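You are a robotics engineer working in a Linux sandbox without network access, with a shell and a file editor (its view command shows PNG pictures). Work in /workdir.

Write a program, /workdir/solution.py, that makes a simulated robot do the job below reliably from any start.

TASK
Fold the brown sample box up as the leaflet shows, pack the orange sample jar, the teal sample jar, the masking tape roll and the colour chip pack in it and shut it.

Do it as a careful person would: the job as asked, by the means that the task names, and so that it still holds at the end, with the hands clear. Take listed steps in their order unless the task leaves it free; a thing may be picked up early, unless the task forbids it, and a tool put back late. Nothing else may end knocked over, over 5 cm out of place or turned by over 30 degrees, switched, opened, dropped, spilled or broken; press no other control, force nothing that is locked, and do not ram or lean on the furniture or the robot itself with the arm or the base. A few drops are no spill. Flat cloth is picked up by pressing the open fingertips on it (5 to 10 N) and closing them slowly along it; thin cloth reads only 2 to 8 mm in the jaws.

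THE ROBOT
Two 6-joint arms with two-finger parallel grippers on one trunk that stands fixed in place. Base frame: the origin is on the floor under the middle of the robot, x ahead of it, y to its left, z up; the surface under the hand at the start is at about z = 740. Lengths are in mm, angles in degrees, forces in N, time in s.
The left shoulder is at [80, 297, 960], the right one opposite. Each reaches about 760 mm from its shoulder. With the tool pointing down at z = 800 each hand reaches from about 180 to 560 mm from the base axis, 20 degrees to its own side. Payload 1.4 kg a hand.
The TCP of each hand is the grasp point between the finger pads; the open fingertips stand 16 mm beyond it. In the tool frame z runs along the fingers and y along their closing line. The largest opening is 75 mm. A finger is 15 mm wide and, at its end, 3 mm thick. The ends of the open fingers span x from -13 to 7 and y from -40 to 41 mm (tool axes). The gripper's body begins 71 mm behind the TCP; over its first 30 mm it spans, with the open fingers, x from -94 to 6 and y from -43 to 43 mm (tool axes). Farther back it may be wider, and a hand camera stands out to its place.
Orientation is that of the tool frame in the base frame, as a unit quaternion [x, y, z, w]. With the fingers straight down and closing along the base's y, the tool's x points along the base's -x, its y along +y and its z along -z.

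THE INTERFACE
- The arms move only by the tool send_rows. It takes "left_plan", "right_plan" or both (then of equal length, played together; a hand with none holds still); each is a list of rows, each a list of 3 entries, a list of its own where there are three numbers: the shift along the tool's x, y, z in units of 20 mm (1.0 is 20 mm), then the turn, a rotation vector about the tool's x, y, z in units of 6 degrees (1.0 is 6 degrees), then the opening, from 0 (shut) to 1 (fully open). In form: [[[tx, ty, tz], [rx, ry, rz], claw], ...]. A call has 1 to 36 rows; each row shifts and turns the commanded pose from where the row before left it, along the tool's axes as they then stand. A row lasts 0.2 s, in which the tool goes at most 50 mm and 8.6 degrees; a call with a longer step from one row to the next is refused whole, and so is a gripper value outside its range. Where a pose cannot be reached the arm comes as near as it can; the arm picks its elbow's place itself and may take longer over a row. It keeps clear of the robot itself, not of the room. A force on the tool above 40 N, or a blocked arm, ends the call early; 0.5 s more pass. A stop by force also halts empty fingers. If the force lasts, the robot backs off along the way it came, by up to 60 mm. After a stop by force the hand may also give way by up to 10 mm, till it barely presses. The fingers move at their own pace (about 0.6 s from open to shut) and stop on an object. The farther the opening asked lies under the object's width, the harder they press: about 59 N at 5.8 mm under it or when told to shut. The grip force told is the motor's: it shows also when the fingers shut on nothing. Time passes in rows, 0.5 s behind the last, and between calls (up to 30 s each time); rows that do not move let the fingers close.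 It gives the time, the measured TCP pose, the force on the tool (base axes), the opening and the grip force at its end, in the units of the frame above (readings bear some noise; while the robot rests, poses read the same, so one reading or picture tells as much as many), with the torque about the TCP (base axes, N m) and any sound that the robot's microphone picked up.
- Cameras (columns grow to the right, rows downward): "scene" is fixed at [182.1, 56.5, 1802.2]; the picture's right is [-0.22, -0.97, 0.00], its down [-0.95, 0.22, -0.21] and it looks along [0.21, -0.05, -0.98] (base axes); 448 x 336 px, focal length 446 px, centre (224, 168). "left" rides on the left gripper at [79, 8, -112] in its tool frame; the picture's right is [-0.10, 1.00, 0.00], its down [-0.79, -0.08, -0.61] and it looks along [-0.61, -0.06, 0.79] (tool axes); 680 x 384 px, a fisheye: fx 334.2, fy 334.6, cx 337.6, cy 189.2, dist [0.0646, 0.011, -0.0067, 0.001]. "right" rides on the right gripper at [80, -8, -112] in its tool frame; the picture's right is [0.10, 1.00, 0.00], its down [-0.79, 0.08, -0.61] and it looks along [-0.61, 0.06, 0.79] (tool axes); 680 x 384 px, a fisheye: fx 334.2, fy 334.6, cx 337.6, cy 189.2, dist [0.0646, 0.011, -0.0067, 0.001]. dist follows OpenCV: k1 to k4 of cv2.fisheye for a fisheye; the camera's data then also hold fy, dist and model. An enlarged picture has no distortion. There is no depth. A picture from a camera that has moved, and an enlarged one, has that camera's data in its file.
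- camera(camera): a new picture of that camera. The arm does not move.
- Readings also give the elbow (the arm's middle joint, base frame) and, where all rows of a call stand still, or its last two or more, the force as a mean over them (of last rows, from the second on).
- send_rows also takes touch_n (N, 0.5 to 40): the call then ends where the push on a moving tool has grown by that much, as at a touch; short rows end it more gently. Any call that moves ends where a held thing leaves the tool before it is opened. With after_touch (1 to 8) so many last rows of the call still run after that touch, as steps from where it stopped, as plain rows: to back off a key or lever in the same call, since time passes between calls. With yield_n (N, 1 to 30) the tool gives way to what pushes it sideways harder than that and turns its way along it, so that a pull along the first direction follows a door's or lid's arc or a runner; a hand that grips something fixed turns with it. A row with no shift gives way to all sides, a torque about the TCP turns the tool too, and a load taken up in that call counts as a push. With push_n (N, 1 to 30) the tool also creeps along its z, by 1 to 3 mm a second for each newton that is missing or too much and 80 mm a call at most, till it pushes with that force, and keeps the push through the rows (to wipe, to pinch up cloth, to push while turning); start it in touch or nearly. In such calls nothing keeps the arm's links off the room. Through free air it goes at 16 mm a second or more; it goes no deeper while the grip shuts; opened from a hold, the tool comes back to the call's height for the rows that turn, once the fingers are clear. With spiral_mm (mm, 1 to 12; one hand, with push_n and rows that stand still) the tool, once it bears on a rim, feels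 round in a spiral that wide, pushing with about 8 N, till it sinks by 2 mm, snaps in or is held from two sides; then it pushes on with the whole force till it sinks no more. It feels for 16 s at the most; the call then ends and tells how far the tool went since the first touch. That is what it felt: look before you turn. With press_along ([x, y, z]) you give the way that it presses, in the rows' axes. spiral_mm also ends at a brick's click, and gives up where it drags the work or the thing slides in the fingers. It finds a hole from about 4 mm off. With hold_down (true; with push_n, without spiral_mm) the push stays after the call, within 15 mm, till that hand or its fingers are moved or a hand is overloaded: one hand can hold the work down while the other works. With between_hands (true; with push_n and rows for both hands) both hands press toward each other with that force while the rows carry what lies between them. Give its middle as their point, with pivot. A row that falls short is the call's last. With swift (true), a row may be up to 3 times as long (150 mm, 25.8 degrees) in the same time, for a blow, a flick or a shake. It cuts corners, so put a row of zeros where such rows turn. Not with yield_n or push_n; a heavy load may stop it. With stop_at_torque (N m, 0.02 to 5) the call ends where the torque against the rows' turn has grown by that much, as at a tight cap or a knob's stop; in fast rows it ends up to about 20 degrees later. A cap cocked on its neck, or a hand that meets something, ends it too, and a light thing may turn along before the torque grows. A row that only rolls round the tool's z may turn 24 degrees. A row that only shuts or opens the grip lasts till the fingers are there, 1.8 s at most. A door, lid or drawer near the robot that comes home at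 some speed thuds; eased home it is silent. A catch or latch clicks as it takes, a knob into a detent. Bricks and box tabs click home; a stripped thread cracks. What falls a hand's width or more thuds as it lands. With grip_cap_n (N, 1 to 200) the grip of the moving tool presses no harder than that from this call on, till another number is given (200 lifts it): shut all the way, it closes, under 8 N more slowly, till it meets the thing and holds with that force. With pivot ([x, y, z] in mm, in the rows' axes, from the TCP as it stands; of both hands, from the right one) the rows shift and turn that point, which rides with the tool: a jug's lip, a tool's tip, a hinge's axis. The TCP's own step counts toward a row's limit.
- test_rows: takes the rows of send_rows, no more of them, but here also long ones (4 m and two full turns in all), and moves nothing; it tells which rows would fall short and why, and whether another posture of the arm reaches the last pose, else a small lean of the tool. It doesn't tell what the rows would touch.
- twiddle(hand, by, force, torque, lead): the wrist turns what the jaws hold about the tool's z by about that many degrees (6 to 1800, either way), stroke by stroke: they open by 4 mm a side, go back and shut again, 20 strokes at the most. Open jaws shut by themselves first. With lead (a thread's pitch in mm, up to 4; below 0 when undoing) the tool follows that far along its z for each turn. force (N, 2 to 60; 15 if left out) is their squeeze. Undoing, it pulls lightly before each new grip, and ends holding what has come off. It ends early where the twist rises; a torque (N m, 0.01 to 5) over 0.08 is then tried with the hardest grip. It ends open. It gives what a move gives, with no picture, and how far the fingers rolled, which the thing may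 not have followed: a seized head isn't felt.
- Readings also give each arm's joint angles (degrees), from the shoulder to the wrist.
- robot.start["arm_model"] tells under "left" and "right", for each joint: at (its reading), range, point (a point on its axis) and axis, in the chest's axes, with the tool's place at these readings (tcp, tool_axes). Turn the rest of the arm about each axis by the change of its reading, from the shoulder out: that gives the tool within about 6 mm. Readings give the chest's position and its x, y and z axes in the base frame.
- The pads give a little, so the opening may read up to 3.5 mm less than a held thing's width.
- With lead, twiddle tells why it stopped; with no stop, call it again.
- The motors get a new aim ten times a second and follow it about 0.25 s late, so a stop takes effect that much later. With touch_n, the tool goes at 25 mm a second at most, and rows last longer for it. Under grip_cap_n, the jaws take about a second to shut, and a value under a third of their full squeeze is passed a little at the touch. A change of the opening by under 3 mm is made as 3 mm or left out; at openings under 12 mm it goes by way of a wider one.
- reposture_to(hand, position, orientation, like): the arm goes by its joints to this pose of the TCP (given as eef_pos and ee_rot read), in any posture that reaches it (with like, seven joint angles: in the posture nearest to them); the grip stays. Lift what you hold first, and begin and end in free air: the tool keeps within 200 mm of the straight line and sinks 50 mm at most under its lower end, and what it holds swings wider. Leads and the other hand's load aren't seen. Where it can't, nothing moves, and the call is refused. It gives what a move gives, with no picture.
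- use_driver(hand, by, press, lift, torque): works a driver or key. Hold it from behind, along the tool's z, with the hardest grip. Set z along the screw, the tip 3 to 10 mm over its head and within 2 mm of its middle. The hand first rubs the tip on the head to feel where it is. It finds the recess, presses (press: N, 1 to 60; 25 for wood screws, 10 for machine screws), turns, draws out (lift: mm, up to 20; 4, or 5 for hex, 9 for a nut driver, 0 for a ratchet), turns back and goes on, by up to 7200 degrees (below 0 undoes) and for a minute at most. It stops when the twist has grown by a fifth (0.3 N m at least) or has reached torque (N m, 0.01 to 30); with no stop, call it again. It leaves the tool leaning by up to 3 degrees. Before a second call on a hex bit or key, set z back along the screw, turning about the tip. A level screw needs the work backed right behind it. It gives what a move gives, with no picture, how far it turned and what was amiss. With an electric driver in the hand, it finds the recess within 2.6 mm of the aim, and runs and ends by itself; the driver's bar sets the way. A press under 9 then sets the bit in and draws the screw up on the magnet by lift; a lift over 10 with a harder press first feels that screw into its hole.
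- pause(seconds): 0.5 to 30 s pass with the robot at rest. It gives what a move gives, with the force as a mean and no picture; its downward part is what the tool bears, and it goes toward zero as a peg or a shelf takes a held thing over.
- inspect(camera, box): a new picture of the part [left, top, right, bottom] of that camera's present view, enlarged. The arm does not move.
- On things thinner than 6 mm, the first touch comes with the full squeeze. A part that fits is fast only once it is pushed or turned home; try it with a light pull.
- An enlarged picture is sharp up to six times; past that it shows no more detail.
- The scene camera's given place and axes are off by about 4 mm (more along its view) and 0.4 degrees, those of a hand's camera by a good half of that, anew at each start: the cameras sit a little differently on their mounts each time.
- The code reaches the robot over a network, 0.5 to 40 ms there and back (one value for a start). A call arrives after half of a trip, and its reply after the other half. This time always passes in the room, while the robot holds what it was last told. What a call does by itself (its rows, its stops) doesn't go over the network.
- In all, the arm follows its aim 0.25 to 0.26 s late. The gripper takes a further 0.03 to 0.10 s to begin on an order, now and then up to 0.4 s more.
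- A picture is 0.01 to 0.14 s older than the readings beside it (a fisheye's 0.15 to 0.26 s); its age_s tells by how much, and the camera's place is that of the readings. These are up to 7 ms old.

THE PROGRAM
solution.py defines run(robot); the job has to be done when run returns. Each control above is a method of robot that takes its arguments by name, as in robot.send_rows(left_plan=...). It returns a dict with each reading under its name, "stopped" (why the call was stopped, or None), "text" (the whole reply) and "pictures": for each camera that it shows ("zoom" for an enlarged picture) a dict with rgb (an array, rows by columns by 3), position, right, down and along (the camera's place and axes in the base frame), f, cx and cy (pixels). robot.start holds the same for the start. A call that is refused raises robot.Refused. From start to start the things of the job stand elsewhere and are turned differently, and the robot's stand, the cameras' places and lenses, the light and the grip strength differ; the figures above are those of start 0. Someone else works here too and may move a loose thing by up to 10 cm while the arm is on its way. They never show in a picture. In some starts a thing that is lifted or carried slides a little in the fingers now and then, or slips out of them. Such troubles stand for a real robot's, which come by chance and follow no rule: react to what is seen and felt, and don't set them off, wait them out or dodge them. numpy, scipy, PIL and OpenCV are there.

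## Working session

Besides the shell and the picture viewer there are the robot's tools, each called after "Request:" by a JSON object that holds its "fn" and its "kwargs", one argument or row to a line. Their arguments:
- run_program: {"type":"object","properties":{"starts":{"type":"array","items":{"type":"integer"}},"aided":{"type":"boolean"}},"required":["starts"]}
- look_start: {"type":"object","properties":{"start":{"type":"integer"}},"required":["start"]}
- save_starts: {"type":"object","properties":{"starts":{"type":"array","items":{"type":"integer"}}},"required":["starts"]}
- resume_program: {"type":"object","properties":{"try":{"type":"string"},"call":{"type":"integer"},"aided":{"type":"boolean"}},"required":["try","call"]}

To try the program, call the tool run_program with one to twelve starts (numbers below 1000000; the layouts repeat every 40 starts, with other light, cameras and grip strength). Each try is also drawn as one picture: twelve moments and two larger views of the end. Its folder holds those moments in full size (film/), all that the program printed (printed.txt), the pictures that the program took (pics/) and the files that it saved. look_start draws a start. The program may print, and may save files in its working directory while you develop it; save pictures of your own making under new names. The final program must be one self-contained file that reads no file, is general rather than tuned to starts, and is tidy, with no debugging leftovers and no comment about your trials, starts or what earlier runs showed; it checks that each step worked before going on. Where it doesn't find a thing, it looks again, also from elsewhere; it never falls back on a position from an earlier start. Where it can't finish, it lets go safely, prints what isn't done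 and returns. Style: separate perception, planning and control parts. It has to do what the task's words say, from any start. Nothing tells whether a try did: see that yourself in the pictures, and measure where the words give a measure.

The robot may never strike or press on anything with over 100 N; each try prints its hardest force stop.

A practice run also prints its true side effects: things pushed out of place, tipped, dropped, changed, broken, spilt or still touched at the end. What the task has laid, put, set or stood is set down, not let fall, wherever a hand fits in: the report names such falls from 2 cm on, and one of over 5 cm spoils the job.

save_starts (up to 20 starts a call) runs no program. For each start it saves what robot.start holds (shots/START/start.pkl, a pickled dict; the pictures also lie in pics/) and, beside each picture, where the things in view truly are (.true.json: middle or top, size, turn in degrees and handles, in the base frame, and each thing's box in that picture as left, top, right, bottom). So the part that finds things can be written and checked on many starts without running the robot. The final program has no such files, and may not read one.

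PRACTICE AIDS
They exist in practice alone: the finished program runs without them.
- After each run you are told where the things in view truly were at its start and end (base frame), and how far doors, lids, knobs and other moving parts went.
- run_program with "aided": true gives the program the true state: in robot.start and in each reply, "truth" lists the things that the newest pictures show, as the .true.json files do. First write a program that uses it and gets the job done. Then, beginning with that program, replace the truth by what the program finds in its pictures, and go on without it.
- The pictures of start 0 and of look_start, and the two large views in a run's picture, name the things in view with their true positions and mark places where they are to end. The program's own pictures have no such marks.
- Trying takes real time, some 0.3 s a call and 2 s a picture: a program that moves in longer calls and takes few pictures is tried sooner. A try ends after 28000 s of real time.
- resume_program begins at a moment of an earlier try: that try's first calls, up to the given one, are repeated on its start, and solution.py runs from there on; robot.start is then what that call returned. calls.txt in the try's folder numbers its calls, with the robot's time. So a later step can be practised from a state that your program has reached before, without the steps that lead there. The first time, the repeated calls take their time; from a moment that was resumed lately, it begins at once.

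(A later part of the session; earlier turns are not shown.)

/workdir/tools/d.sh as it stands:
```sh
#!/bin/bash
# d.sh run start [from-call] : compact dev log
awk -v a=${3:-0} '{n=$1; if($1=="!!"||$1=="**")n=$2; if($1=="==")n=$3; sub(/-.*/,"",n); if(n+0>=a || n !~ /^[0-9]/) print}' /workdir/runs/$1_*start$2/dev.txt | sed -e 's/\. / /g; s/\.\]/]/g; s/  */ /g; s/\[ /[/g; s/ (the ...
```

```bash
cd /workdir; cat fin/f_job.py
```

```text
# ---------------------------------------------------------------- the job

ROUGH_TURNS = ((0, 0, 0), (55, 0, 20), (-55, 0, -20), (0, -25, 0), (0, 20, 0))
FINE_TURNS = ((0, 0, 35), (0, 0, -35), (90, 0, -30), (-90, 0, 30), (90, 15, 20), (-90, 15, -20), (20, -20, 0))


class Job:
    def __init__(self, robot):
        self.rig = Rig(robot)
        self.arms = self.rig.arms
        self.scene = View(robot.start['pictures']['scene'])
        self.box = self.table = None
        self.things = things_to_pack()

    # ------------------------------------------------------------ moving and looking

    def other(self, hand):
        return self.arms['left' if hand == 'right' else 'right']

    def go(self, hand, T, jaws=OPEN):
        """Takes a hand through free air to a pose; false if it was stopped on the way."""
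        arm = self.arms[hand]
        self.rig.anchor(hand)
        try:
            self.rig.perform(hand, route(arm, self.box, T, None if arm.load else jaws))
        except Stopped:
            self.withdraw(hand)
            return False
        self.rig.anchor(hand)
        return True

    def park(self, hand):
        if gap(self.arms[hand].goal.T, PARK[hand])[0] > 30:
            self.go(hand, PARK[hand])

    def withdraw(self, hand):
        """Stops pressing, lets go of the box and backs away."""
        arm = self.arms[hand]
        for aside in (0, 30, 30):
            T = arm.at
            with contextlib.suppress(Stopped):
                return self.rig.perform(hand, Move(T, lead=0, jaws=None if arm.load else min(arm.width + 20, OPEN)),
                                        Move(eased(hand, pose(30 * Z + aside * SIDE[hand] * Y) @ T @ pose(-40 * Z)), stride=15))
        raise Failure(f'the {hand} hand is caught')

    def rating(self, plan):
        return plan.rating(self.arms[plan.hand].calibration.offset)

    def best(self, plans):
        return max(plans, key=self.rating)

    def act(self, planner, *arguments):
        """Carries out the best of a planner's plans, after a last look from where it begins, and gives it if that worked."""
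        for least in (0.55, 0.47, 0.42):
            plan = self.best(planner(self.box, *arguments))
            hand, arm = plan.hand, self.arms[plan.hand]
            if plan.room(arm.calibration.offset) < -2:
                raise Failure(f'the {hand} arm cannot reach the box where it lies')
            if self.go(hand, plan.steps[0].T, plan.steps[0].jaws):
                fit = Sight(self.rig.look(hand)).refine(self.box, spread=MEASURED, radii=(12, 8, 5, 3, 2))
                if len(fit.found) < 20:
                    return self.carry_out(plan)
                if fit.share() > least:
                    plan.shift(fit.box.B @ inv(self.box.B))
                    return self.carry_out(plan)
            if self.other(hand).goal.wrench.any():
                break
            self.observe(hand)
        return None

    def carry_out(self, plan):
        try:
            self.rig.perform(plan.hand, *plan.moves)
        except Stopped:
            self.withdraw(plan.hand)
            return None
        self.box = self.box.changed(**plan.outcome)
        return plan

    def work(self, forecast, planner, *arguments):
        """Acts, after moving the box if it lies badly for that."""
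        self.make_room(lambda box: [planner(box, *arguments)], forecast)
        return self.act(planner, *arguments)

    def observe(self, hand, *loose, **ranges):
        """Measures the box's place and its loose creases; after a picture that is unclear or surprises, also from elsewhere."""
        arm, used, earlier, angles = self.arms[hand], [], [], {}
        held = self.other(hand).goal.wrench.any()
        loose = list(dict.fromkeys([*ranges, *loose]))
        way = lambda T: unit(apply(T, arm.calibration.mount[:3, 3]) - self.box.at(0, 0))
        for attempt in range(5):
            if attempt == 2 and not earlier and not held:
                self.overlook()
            looks = plan_looks(arm, self.box, self.other(hand), loose)
            looks = [T for T in looks if all(way(T) @ way(U) < cos(25) for U in used)] or looks[attempt:]
            if not looks:
                break
            used.append(looks[0])
            self.go(hand, looks[0])
            sight = Sight(self.rig.look(hand))
            fit = sight.locate(self.box, loose, ranges, earlier, held)
            if fit.firm:
                steady = gap(fit.box.B, self.box.B)[1] < 5
                self.box = self.box.changed(box_pose(*fit.box.place))
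                earlier.append((sight, fit.box.B))
                clear = {name: fit.box.angles[name] for name in loose if fit.spread(name) < 3 and fit.share(name) > 0.5}
                expected = (all(abs(fit.box.angles[name] - self.box.angles[name]) < 10 for name in ranges)
                            and all(name in clear for name in list(ranges)[:1]))
                angles = clear if expected or len(earlier) > 1 else angles
                if steady and (expected or all(name in angles for name in ranges)) or len(earlier) == 3:
                    break
        if not earlier:
            raise Failure('the box could not be made out')
        self.box = self.box.changed(swings=(), **angles)

    def overlook(self):
        """Finds the box anew with the scene camera."""
        for hand in SIDE:
            self.park(hand)
        brown, self.scene = self.scene.brown, self.rig.look('scene')
        self.scene.brown = brown
        sight = Sight(self.scene)
        self.box = sight.seek_place(sight.seek_place(self.box, 200, 50, 4), 15, 5, 1.5)

    def calibrate(self, hand, turns, doubt):
        """Looks at the flat blank with the wrist turned in several ways."""
        arm, views = self.arms[hand], []
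        calibration = arm.calibration
        calibration.begin(self.box, doubt)
        for turn in turns:
            known = len(calibration.samples)
            for T in plan_looks(arm, self.box, self.other(hand), turns=[turn], heights=(100, 130) if known > 1 else (160,))[:1]:
                self.go(hand, T)
                views.append(self.rig.look(hand))
                sight = Sight(views[-1])
                fit = sight.locate_flat(self.box, known < 2)
                if fit.share() < 0.6:
                    fit = sight.locate_flat(self.box, known >= 2)
                if fit.share() > 0.6:
                    if known > 2 and gap(fit.box.B, self.box.B)[0] > 20:
                        calibration.begin(fit.box, 20)
                    self.box = calibration.add(views[-1], fit)
                    arm.goal = Step(arm.at)
        for view in views:
            view.T = chain(hand, view.q + calibration.offset) @ calibration.mount
        return views

    def make_room(self, now, soon=lambda box: []):
        """Moves the box, if need be, to where the arms can do all that one forecast lists, and much of another."""
        turnable = max(self.box.angles['near'], self.box.angles['far']) > 60
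        for _ in range(3):
            B = choose_place(self.box, self.table, now(self.box), soon(self.box), self.arms, turnable)
            if B is None:
                return
            self.release('left')
            self.release('right', park=False)
            if self.act(plan_carry if turnable else plan_drag, B):
                self.box = self.box.changed(B)
            self.observe('right', 'near', 'far')

    def release(self, hand, park=True):
        arm = self.arms[hand]
        if arm.at[2, 3] < TABLE + 75 or arm.goal.wrench.any():
            self.withdraw(hand)
        if park:
            self.park(hand)

    def let_go(self):
        for hand in (*SIDE, *SIDE):
            with contextlib.suppress(Failure):
                self.release(hand)

    # ------------------------------------------------------------ the steps

    def draw_out(self):
        """If much of the cloth lies on the blank, the right hand holds it up while the left one slides the blank from under it."""
        over = self.table.cloth[self.box.covers(self.table.cloth)]
        B = choose_place(self.box, self.table, forecast_walls(self.box), [], self.arms, False) if len(over) * GRID ** 2 > 4500 else None
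        if B is None or self.rating(self.best(plan_drag(self.box, B, 'left'))) < 0:
            return
        self.calibrate('left', ROUGH_TURNS, 2)
        self.park('left')
        for spot in over[np.argsort(np.linalg.norm(over - over.mean(0), axis=1))[[0, len(over) // 8, len(over) // 4]]]:
            lift = self.best(plan_lift_cloth(self.box, np.r_[spot, TABLE + CARD]))
            if self.go('right', lift.steps[0].T, lift.steps[0].jaws) and self.carry_out(lift) and self.arms['right'].width > 1:
                try:
                    if self.act(plan_drag, B, 'left'):
                        self.box = self.box.changed(B)
                    self.park('left')
                finally:
                    self.rig.perform('right', *lift.later)
                return self.observe('right')

    def survey(self):
        self.box = find_blank(self.scene)[0]
        self.park('left')
        views = self.calibrate('right', ROUGH_TURNS, 12)
        if len(self.arms['right'].calibration.samples) < 3:
            for hand in SIDE:
                self.park(hand)
            self.box = find_blank(self.rig.look('scene'))[0]
            views += self.calibrate('right', ROUGH_TURNS, 12)
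        self.park('right')
        self.table = Table(views + [self.scene, self.rig.look('scene')])
        self.scene.brown = self.scene.card_colour(find_blank(self.scene)[0])
        self.draw_out()
        self.make_room(forecast_walls, lambda box: [plan_crease(box, 'near')])
        self.calibrate('right', FINE_TURNS, 5)
        self.park('right')
        self.calibrate('left', ROUGH_TURNS + FINE_TURNS[:4], 2)
        self.park('left')
        if min(len(arm.calibration.samples) for arm in self.arms.values()) < 4:
            raise Failure('the blank could not be made out')
        self.observe('right')

    def stand(self, forecast, name, least, held):
        """Folds a panel that lies on the table until it rests at an angle."""
        pinches = itertools.cycle(PINCHES)
        for _ in range(10):
            angle = self.box.angles[name]
            if angle >= least:
                return
            if angle < 12:
                self.work(forecast, plan_crease, name, next(pinches))
            elif angle < 45 or held < 135:
                self.work(forecast, plan_stand, name, held)
            elif self.work(forecast, plan_overfold, name, held):
                held, least = held + 6, least - 1.5
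            self.observe('right', *branch(name), **{name: (-4, 112)})
        if self.box.angles[name] < least - 4:
            raise Failure(f'the {name} panel would not stay up')

    def fold_sides(self):
        for side in ('far', 'near'):
            self.stand(forecast_walls, side, 86, 148)

    def fold_ears(self):
        self.stand(forecast_ears, 'inner', 12, 43)
        for ear in EARS:
            for held in (146, 146, 149, 152, None):
                self.observe('right', *branch(PANELS[ear][0]), **{ear: (-44, 120)})
                if self.box.angles[ear] >= (80 if held else 75):
                    break
                if not held:
                    raise Failure(f'the {ear} would not stay in')
                self.work(forecast_ears, plan_ear, ear, held)

    def pinned(self, planner, *arguments):
        """The left hand acts while the right one holds the box down."""
        self.park('right')
        self.observe('left')
        self.park('left')
        return self.act(plan_pin) and self.act(planner, *arguments)

    def press_home(self, held):
        """The right hand presses the doubled wall down. If the left one holds it, that lets it slide into the slots."""
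        self.release('right', park=False)
        lock = self.act(plan_lock)
        if not lock:
            return
        with contextlib.suppress(Stopped):
            for index in range(1, 4):
                if held:
                    self.rig.perform('left', held.later[index])
                self.rig.perform('right', lock.later[index])
                if held:
                    self.rig.perform('left', held.later[0])
                if self.rig.clicks >= 2:
                    break
                self.rig.perform('right', lock.later[0])
            self.rig.perform('right', lock.later[-1])

    def fold_front(self):
        """Raises the front wall, rolls it over the ears and presses it till both of its tabs have clicked."""
        for radius in (76, 68, 84, 72, 80, 64, 76):
            if self.box.angles['front'] < 38:
                self.make_room(lambda box: [plan_pin(box), plan_raise_front(box)], forecast_front)
                self.pinned(plan_raise_front, radius)
            elif self.box.angles['front'] < 80 or self.box.angles['inner'] < 150:
                self.make_room(forecast_front)
                held = self.pinned(plan_roll_over)
                if held:
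                    self.press_home(held)
            else:
                self.make_room(lambda box: [plan_lock(box)])
                self.press_home(None)
            self.release('right', park=False)
            self.release('left')
            if self.rig.clicks >= 2:
                self.box = self.box.changed(**DOUBLED)
                return self.observe('right')
            self.observe('right', *EARS[:2], front=(0, 68), inner=(0, 136))
        raise Failure('the front wall did not lock')

    def fold_wings(self):
        for wing in ('far wing', 'near wing'):
            self.stand(forecast_wings, wing, 85, 149)

    def fold_flap(self):
        self.stand(forecast_wings, 'flap', 48, 100)

    def raise_lid(self):
        """Creases the back wall up to the ears; till the lid is shut, it springs half way back."""
        for _ in range(3):
            self.make_room(forecast_lid)
            self.park('right')
            self.observe('left')
            if self.act(plan_hold) and self.arms['left'].width > 4:
                self.observe('right', 'lid', 'flap', 'back')
                for _ in range(2):
                    if self.box.angles['back'] < 23:
                        self.act(plan_lift_lid)
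                        self.observe('right', 'flap', back=(0, 70), lid=(-5, 40))
                if self.box.angles['back'] > 15:
                    self.act(plan_push_lid)
            self.release('left')
            self.observe('right', 'flap', back=(0, 80), lid=(-5, 40))
            if self.box.angles['back'] > 33:
                return
        raise Failure('the back wall would not stay up')

    def notice(self, hand, things, middle, reach):
        """Takes a picture from where a hand is, notes where it shows things, and gives those."""
        view, seen = self.rig.look(hand), []
        for thing in things:
            merit, T = seek_thing(view, thing, self.box, middle, reach)
            if merit > 0.55:
                thing.T = T
                seen.append(thing)
        return seen

    def find(self, thing):
        """Looks for a thing where it was last, on the tray, in the box, and where the scene camera suggests."""
        tray = np.r_[self.table.tray.mean(0), TABLE]
        places = [tray, self.box.at(0, 0)] if thing.T is None else [thing.T[:3, 3], tray, self.box.at(0, 0)]
        for yaw in (0, 70, -70):
            for place in places:
                poses = ((hand, look_pose(arm, self.box, place, (yaw, 0, 0), (150, 100, 200))) for hand, arm in self.arms.items())
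                for hand, T in itertools.islice(((hand, T) for hand, T in poses if T is not None), 1):
                    self.park(self.other(hand).hand)
                    self.go(hand, T)
                    if thing in self.notice(hand, [each for each in self.things if each is thing or each.T is None], place, 160):
                        return
            self.overlook()
            places = [seek_thing(self.scene, thing, self.box, (tray + self.box.at(0, 0)) / 2, 330)[1][:3, 3], *places[:3]]
        raise Failure(f'the {thing.name} was not found')

    def grips(self, thing):
        """The best plan to pick a thing up for each hand and pitch."""
        others = [other for other in self.things if other is not thing]
        return {(hand, pitch): self.best(plan_pick(self.box, hand, thing, pitch, others)) for hand in SIDE for pitch in PITCHES}

    def forecast_packing(self, box, things):
        for thing in things:
            ratings = {grip: self.rating(plan) for grip, plan in self.grips(thing).items()}
            yield [plan for (hand, pitch), rating in ratings.items() if rating >= min(3, max(ratings.values()))
                   for plan in plan_place(box, hand, thing, pitch, ())]

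    def transfer(self, thing):
        """Picks a thing up, unless it is no longer where it was, and sets it down in the box; true if it is still in sight."""
        others, grips, seen = [other for other in self.things if other is not thing], self.grips(thing), thing.T
        placing = lambda hand, pitch: self.best(plan_place(self.box, hand, thing, pitch, others))
        hand, pitch = max(grips, key=lambda grip: min(self.rating(grips[grip]), self.rating(placing(*grip))))
        arm, plan = self.arms[hand], grips[hand, pitch]
        self.park(self.other(hand).hand)
        if not (self.go(hand, plan.steps[0].T, plan.steps[0].jaws) and self.notice(hand, [thing], seen[:3, 3], 50)):
            return False
        if max(gap(seen, thing.T)) > 25:
            return True
        plan.shift(thing.T @ inv(seen))
        if not self.carry_out(plan) or arm.width < EMPTY:
            return False
        arm.load = thing
        try:
            for _ in range(3):
                if arm.load:
                    self.act(plan_place, hand, thing, pitch, others)
        except Dropped:
            pass
        finally:
            if arm.load:
                self.go(hand, plan.steps[0].T)
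                self.rig.perform(hand, *set_down(thing, plan.steps[1].T)[1:])
        thing.T = pose([*apply(arm.at, TIP * Z)[:2], TABLE + CARD])
        return bool(self.notice(hand, [thing], thing.T[:3, 3], 60))

    def pack(self):
        for thing in self.things:
            if thing.T is None:
                self.find(thing)
        for index, thing in enumerate(self.things):
            for _ in range(6):
                if thing.lies_in(self.box):
                    break
                self.make_room(lambda box: self.forecast_packing(box, self.things[index:]))
                if not self.transfer(thing):
                    self.find(thing)
        self.park('left')
        self.observe('right')
        seen = self.notice('right', self.things, self.box.at(0, 0), 80)
        for thing in self.things:
            if thing not in seen:
                self.find(thing)
            if not thing.lies_in(self.box):
                raise Failure(f'the {thing.name} could not be put in the box')
        self.park('left')

    def watch_wedge(self):
        """Gives the left fingertips' place in the box's frame, as that hand's camera shows it."""
        fit = Sight(self.rig.look('left')).locate(self.box, ['lid', 'flap'], {'lid': (50, 86), 'flap': (40, 115)})
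        if fit.share() < 0.4:
            raise Stopped('the tuck flap could not be made out')
        self.box = fit.box
        return apply(inv(fit.box.B) @ self.arms['left'].at, TIP * Z)

    def tuck_flap(self):
        """With the lid held ajar, the left hand bends the tuck flap in and comes down on top of the front wall."""
        frame, aim, force = self.box, np.array([125, 66.0]), 0
        self.rig.perform('left', Move(wedge(frame, 143, 70)))
        for _ in range(10):
            self.rig.perform('left', Move(wedge(frame, *aim, force), stride=6))
            _, v, z = self.watch_wedge()
            if v < 78.5:
                return self.rig.perform('left', Move(wedge(frame, aim[0], aim[1] + 55 - z, force + 1, 4), lead=0))
            ahead = np.clip(v - 88, min(v - 76, 12), 22) * (z > 60 or v > 112)
            aim += [-ahead, 64 - z]
            force = np.interp(v - ahead, (76, 105), (4, 0))
        raise Stopped('the tuck flap would not go in')

    def close_lid(self, left, right):
        """The left hand is the box's backstop and the flap's guide while the right one folds the lid down."""
        arm, (dip, press, leave, reopen) = self.arms['left'], right.later
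        self.box, v = left.box.changed(back=90, lid=90 - AJAR), left.box.B[:3, 1]
        stop = arm.goal
        self.rig.perform('left', Move(stop.T, lead=0), Move(pose(35 * v + 10 * Z) @ stop.T))
        try:
            self.tuck_flap()
        except Stopped:
            self.rig.perform('left', Move(wedge(left.box, 143, 70), Step(pose(35 * v + 10 * Z) @ stop.T, stop.jaws), stop, stride=12))
            return self.rig.perform('right', reopen)
        self.rig.perform('right', dip)
        T = arm.at
        self.rig.perform('left', Move(pose(8 * v + 8 * Z) @ T, pose(25 * v + 50 * Z) @ T, stride=6))
        self.rig.perform('right', press, leave)

    def shut(self):
        """Only the tuck flap's grip on the front wall keeps the lid down, so a lid that stays nearly shut needs just a push."""
        for _ in range(5):
            nearly = self.box.opening < 18
            if nearly:
                self.act(plan_press_lid)
            else:
                self.make_room(forecast_closing)
                self.park('right')
                left = self.act(plan_backstop)
                right = left and self.act(plan_lower_lid)
                if right:
                    with contextlib.suppress(Stopped):
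                        self.close_lid(left, right)
            self.box = self.box.changed(swings=LID_SWINGS, **SHUT)
            self.let_go()
            self.observe('right', 'flap', back=(30, 94), lid=(0, 100))
            if self.box.opening < (8 if nearly else 2):
                return
        raise Failure('the lid would not stay shut')

    def steps(self):
        return [(self.survey, 'finding the blank'), (self.fold_sides, 'folding the sides up'),
                (self.fold_ears, 'folding the ears in'), (self.fold_front, 'locking the front wall'),
                (self.fold_wings, 'folding the wings'), (self.fold_flap, 'folding the tuck flap'),
                (self.raise_lid, 'raising the back wall'), (self.pack, 'packing the things'), (self.shut, 'shutting the lid')]

    def attempt(self, step):
        """Does a step; if it fails, lets go and takes it up once more from what the pictures then show."""
        try:
            step()
        except Failure:
            self.let_go()
            if self.table:
                self.observe('right', *(name for name in HINGES if name != 'top'))
            step()


def run(robot):
    job = Job(robot)
    steps = job.steps()
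    for index, (step, _) in enumerate(steps):
        try:
            job.attempt(step)
        except Failure as failure:
            print(f'Stopped because {failure}. Not done: ' + ', '.join(name for _, name in steps[index:]) + '.')
            break
    job.let_go()
```

```bash
cd /workdir; W=135 tools/d.sh 089 50 | grep -v heldleft | awk '/raise_lid|fold_flap/{f=1} f' | head -150
```

```text
== CK 691 t 1440 next fold_flap real 1697
691-704 crease flap (24, 6.5) room 39 cost 1 al 0.96/194 [-3.2 -0.7 -1.2 0.2] 
707 see 0.97 [432 -149 -10] err [-4 -6 -0] flap 20/20
 !! 722 right REACH: row 1 (row 1: the arm can't take that pose from this posture; short by 0.0 mm and 4.0 degrees)
707-723 stand flap 100 room 36 cost 0 al 0.97/199 [-2 0.9 -2.4 0.1] 
727 see 0.98 [439 -160 -11] err [-5 -7 -0] flap 60/60
== CK 728 t 1505 next fold_flap real 1773
== CK 729 t 1506 next raise_lid real 1774
733 see 0.94 [437 -157 -11] err [-7 -4 -0] 
733-741 hold room 25 cost 0 al 0.97/317 [0 0.1 -2.1 0.3] 
744 see 0.97 [439 -161 -11] err [-4 -4 -1] lid -1/0 flap 62/60 back 1/-0
744-756 lift_lid room 15 cost 2 al 0.97/230 [-2.4 1.2 -4.3 0.2] 
759 see 0.93 [438 -164 -11] err [-5 -2 -0] back 23/23 lid 7/6 flap 62/60?
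759-767 push_lid room 11 cost 0 al 0.79/97 [-0.4 3.7 2.1 1.1] 
774 see 0.92 [439 -166 -12] err [-4 -5 -1] back 39/39 lid 6/6 flap 58/60
== CK 775 t 1615 next pack real 1938
779 thing orange 1.00 [485 94] [-6.1 1.9] 0 uv [-7 264]
779 thing teal s 0.99 [477 17] [-5.6 0.4] 0 uv [1 187]
779 thing maskin 0.59 [573 79] [-7.6 -2.1] 0 uv [82 267]
779 thing colour 1.02 [564 7] [-8.6 1.9] 0 uv [88 195]
780-793 carry [400 -160 -10] room 39 cost 0 al 0.96/130 [0.3 3.4 -0.1 -0 ] 
796 see 0.96 [404 -160 -10] err [-4 -4 -0] near 89/90 far 91/89
799 thing orange 0.96 [503 96] [12.2 3.7] 0 uv [51 269]
806 did right rating 8 tilt 26 w 38.2
815 did right rating 8 tilt 26 w 51.5
806-815 place right 26 room 42 cost 4 al 0.96/136 [-1 0.8 0.3 -0.1] 
817 thing orange 0.99 [400 -204] [-3.3 -2.8] 0 uv [3 -44]
821 thing teal s 0.66 [488 27] [-2.8 1.7] 0 uv [49 198]
828 did right rating 7 tilt 0 w 38.6
839 did right rating 2 tilt 0 w 50.7
828-839 place right 0 room 41 cost 10 al 0.97/163 [-0.7 -0.3 0.2 -0.2] 
841 thing teal s 0.99 [348 -196] [-5.2 -2.9] 0 uv [-49 -46]
845 thing maskin 0.99 [581 85] [-8.8 1.2] 0 uv [130 273]
849 did left rating 10 tilt 32 w 51.9
858 did left rating 2 tilt 32 w 64.7
849-858 place left 32 room 12 cost 10 al 0.91/120 [-1.2 2.9 -1.4 0.5] 
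860 thing maskin 0.99 [451 -140] [-4.8 -1.8] 0 uv [43 28]
864 thing colour 1.06 [584 6] [5.2 -3.3] 0 uv [147 195]
 !! 866 row 7 (right): force at 40 N
869 did right rating 8 tilt 32 w 74.5
875 thing colour 0.27 [492 -190] [-96.6 -205.6] 90 uv [92 -14]
878 thing colour 0.33 [524 221] [-65.1 205.4] 90 uv [49 396]
881 thing colour 0.27 [358 -212] [-231.4 -228.3] 90 uv [-36 -60]
884 thing colour 0.36 [787 -407] [198 -422.9] 90 uv [431 -173]
887 thing colour 0.23 [893 -529] [304.3 -544.7] 90 uv [557 -273]
891 thing colour 0.18 [512 64] [-77.1 47.9] 90 uv [75 241]
894 thing colour 0.25 [413 221] [-176.1 205.4] 90 uv [-50 378]
897 thing colour 0.26 [359 -205] [-229.9 -220.8] 90 uv [-27 -51]
900 thing colour 0.36 [789 -407] [199.5 -422.9] 90 uv [432 -172]
903 thing colour 0.31 [773 -568] [184.3 -583.7] 90 uv [446 -333]
906 thing colour 0.31 [775 -569] [185.8 -585.2] 90 uv [448 -334]
910 thing colour 0.81 [584 31] [-5.1 14.9] 90 uv [152 222]
913 thing colour 0.26 [668 10] [79.2 -5.8] 90 uv [239 216]
916 thing colour 0.30 [582 34] [-6.8 17.7] 90 uv [150 224]
919 thing colour 0.34 [516 221] [-72.6 205.4] 90 uv [51 397]
922 thing colour 0.27 [358 -197] [-230.9 -213.3] 90 uv [-29 -44]
925 thing colour 0.36 [787 -407] [198 -422.9] 90 uv [431 -173]
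928 thing colour 0.23 [895 -529] [305.8 -544.7] 90 uv [559 -273]
932 thing colour 0.18 [507 86] [-81.8 70.2] 90 uv [67 262]
935 thing colour 0.24 [413 221] [-176.1 205.4] 90 uv [-50 378]
938 thing colour 0.27 [361 -203] [-227.9 -219.3] 90 uv [-25 -49]
941 thing colour 0.36 [787 -407] [198 -422.9] 90 uv [431 -173]
944 thing colour 0.33 [908 -463] [319.3 -478.7] 90 uv [560 -205]
947 thing colour 0.33 [908 -463] [319.3 -478.7] 90 uv [560 -205]
951 thing colour 0.71 [582 32] [-6.8 16.2] 90 uv [150 222]
954 thing colour 0.25 [510 94] [-78.6 77.9] 90 uv [68 270]
957 thing colour 0.30 [582 33] [-7.1 17.4] 90 uv [150 224]
960 thing colour 0.32 [551 221] [-38.1 205.4] 90 uv [85 403]
963 thing colour 0.27 [357 -197] [-232.4 -213.3] 90 uv [-30 -44]
966 thing colour 0.36 [790 -407] [201 -422.9] 90 uv [434 -172]
969 thing colour 0.23 [895 -529] [305.8 -544.7] 90 uv [559 -273]
973 thing colour 0.18 [507 87] [-82.1 71.4] 90 uv [66 263]
976 thing colour 0.28 [417 221] [-171.6 205.4] 90 uv [-46 379]
979 thing colour 0.26 [361 -203] [-227.9 -219.3] 90 uv [-25 -49]
982 thing colour 0.36 [787 -407] [198 -422.9] 90 uv [431 -173]
985 thing colour 0.31 [773 -566] [184.3 -582.2] 90 uv [446 -332]
988 thing colour 0.33 [907 -457] [317.8 -472.7] 90 uv [558 -200]
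992 thing colour 0.73 [583 32] [-5.6 15.9] 90 uv [151 222]
995 thing colour 0.24 [668 -19] [78.7 -34.8] 90 uv [243 188]
998 thing colour 0.31 [582 33] [-7.3 17.2] 90 uv [150 223]
1001 thing colour 0.34 [515 221] [-74.1 205.4] 90 uv [50 396]
1004 thing colour 0.26 [357 -214] [-232.4 -229.8] 90 uv [-27 -60]
1007 thing colour 0.36 [787 -407] [198 -422.9] 90 uv [431 -173]
1010 thing colour 0.23 [895 -530] [305.8 -546.2] 90 uv [559 -274]
1014 thing colour 0.18 [508 89] [-80.8 72.7] 90 uv [67 265]
1017 thing colour 0.30 [411 221] [-177.6 205.4] 90 uv [-52 378]
1020 thing colour 0.27 [364 -197] [-224.9 -213.3] 90 uv [-23 -43]
1023 thing colour 0.36 [789 -407] [199.5 -422.9] 90 uv [432 -172]
1026 thing colour 0.30 [773 -569] [184.3 -585.2] 90 uv [447 -335]
1029 thing colour 0.30 [889 -472] [299.8 -487.7] 90 uv [543 -218]
1033 thing colour 0.72 [583 32] [-5.8 15.7] 90 uv [151 222]
1036 thing colour 0.23 [667 81] [78.4 65.4] 90 uv [225 286]
1039 thing colour 0.30 [581 34] [-7.6 18.4] 90 uv [149 225]
1042 thing colour 0.33 [551 221] [-38.1 205.4] 90 uv [85 403]
1045 thing colour 0.27 [360 -200] [-229.4 -216.3] 90 uv [-27 -46]
1048 thing colour 0.36 [792 -407] [202.5 -422.9] 90 uv [435 -172]
1051 thing colour 0.23 [893 -530] [304.3 -546.2] 90 uv [558 -275]
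1055 thing colour 0.18 [509 88] [-79.6 72.4] 90 uv [68 265]
1058 thing colour 0.26 [416 221] [-173.1 205.4] 90 uv [-47 379]
1061 thing colour 0.26 [363 -202] [-226.4 -217.8] 90 uv [-24 -47]
1064 thing colour 0.36 [787 -407] [198 -422.9] 90 uv [431 -173]
1067 thing colour 0.31 [773 -568] [184.3 -583.7] 90 uv [446 -333]
1070 thing colour 0.33 [905 -458] [316.3 -474.2] 90 uv [556 -202]
1074 thing colour 0.70 [583 33] [-6.1 16.9] 90 uv [151 223]
1077 thing colour 0.19 [664 83] [75.2 66.7] 90 uv [222 287]
1080 thing colour 0.31 [581 34] [-7.8 18.2] 90 uv [149 224]
1083 thing colour 0.33 [551 223] [-38.1 206.9] 90 uv [85 404]
1086 thing colour 0.27 [360 -199] [-229.4 -214.8] 90 uv [-27 -45]
1089 thing colour 0.36 [789 -407] [199.5 -422.9] 90 uv [432 -172]
1092 thing colour 0.22 [893 -529] [304.3 -544.7] 90 uv [557 -273]
1096 thing colour 0.18 [506 90] [-82.8 73.7] 90 uv [65 265]
1099 thing colour 0.27 [413 221] [-176.1 205.4] 90 uv [-50 378]
1102 thing colour 0.26 [363 -202] [-226.4 -217.8] 90 uv [-24 -47]
1105 thing colour 0.36 [792 -407] [202.5 -422.9] 90 uv [435 -172]
1108 thing colour 0.31 [887 -470] [298.3 -486.2] 90 uv [541 -217]
1111 thing colour 0.30 [890 -472] [301.3 -487.7] 90 uv [544 -218]
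1115 thing colour 0.72 [583 33] [-6.3 16.7] 90 uv [151 223]
1119 see 0.96 [404 -160 -10] err [-5 -4 -0] 
1121 thing orange 0.67 [400 -209] [-5.4 -6 ] 0 uv [5 -49]
1121 thing teal s 0.73 [347 -197] [-5.9 -4 ] 0 uv [-49 -47]
1121 thing maskin 0.16 [478 -275] [21.6 -137 ] 0 uv [93 -100]
1121 thing colour 0.27 [355 -181] [-234.4 -196.5] 90 uv [-45 -29]
1125 thing maskin 1.00 [451 -137] [-5.1 0.9] 0 uv [42 31]
1128 thing colour 0.32 [579 34] [-9.6 17.9] 90 uv [138 222]
1131 thing colour 0.31 [507 221] [-81.6 205.4] 90 uv [34 394]
1134 thing colour 0.27 [357 -213] [-231.9 -228.5] 90 uv [-37 -60]
1137 thing colour 0.36 [796 -409] [206.8 -424.5] 90 uv [440 -174]
1140 thing colour 0.22 [893 -529] [304 -544.8] 90 uv [557 -275]
1144 thing colour 0.18 [507 89] [-81.6 73.4] 90 uv [68 265]
1147 thing colour 0.30 [411 221] [-177.6 205.4] 90 uv [-50 378]
1150 thing colour 0.27 [359 -205] [-230.4 -221 ] 90 uv [-27 -51]
1153 thing colour 0.36 [787 -407] [197.8 -423 ] 90 uv [430 -174]
1156 thing colour 0.31 [772 -566] [182.5 -582.3] 90 uv [444 -333]
1159 thing colour 0.33 [905 -455] [316 -471.3] 90 uv [555 -200]
1163 thing colour 0.70 [582 34] [-6.6 17.9] 90 uv [151 224]
1163 RAISED the colour chip pack could not be put in the box
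1167 see 0.95 [401 -157 -10] err [-8 -1 -0] front 89/90 inner 180/179? back 35/39 lid 9/6 flap 61/60 far 90/89 fw 87/89 ffe 90/90? fbe 
1171 thing colour 0.21 [658 84] [68.7 67.7] 90 uv [211 281]
1174 thing colour 0.31 [582 34] [-6.8 17.7] 90 uv [145 219]
1177 thing colour 0.32 [549 221] [-39.6 205.4] 90 uv [81 398]
1180 thing colour 0.27 [357 -196] [-231.8 -211.8] 90 uv [-36 -46]
1183 thing colour 0.36 [824 -405] [234.8 -421.4] 90 uv [465 -171]
1186 thing colour 0.26 [914 -433] [324.5 -448.7] 90 uv [558 -182]
1190 thing colour 0.18 [509 91] [-80.3 74.7] 90 uv [68 263]
1193 thing colour 0.30 [411 221] [-177.6 205.4] 90 uv [-50 375]
1196 thing colour 0.27 [360 -205] [-228.8 -220.8] 90 uv [-27 -54]
1199 thing colour 0.36 [797 -405] [207.8 -421.4] 90 uv [438 -175]
1202 thing colour 0.33 [908 -461] [318.5 -477.2] 90 uv [557 -211]
1205 thing colour 0.33 [906 -458] [317 -474.2] 90 uv [555 -208]
1209 thing colour 0.71 [584 31] [-5.3 14.7] 90 uv [152 217]
```

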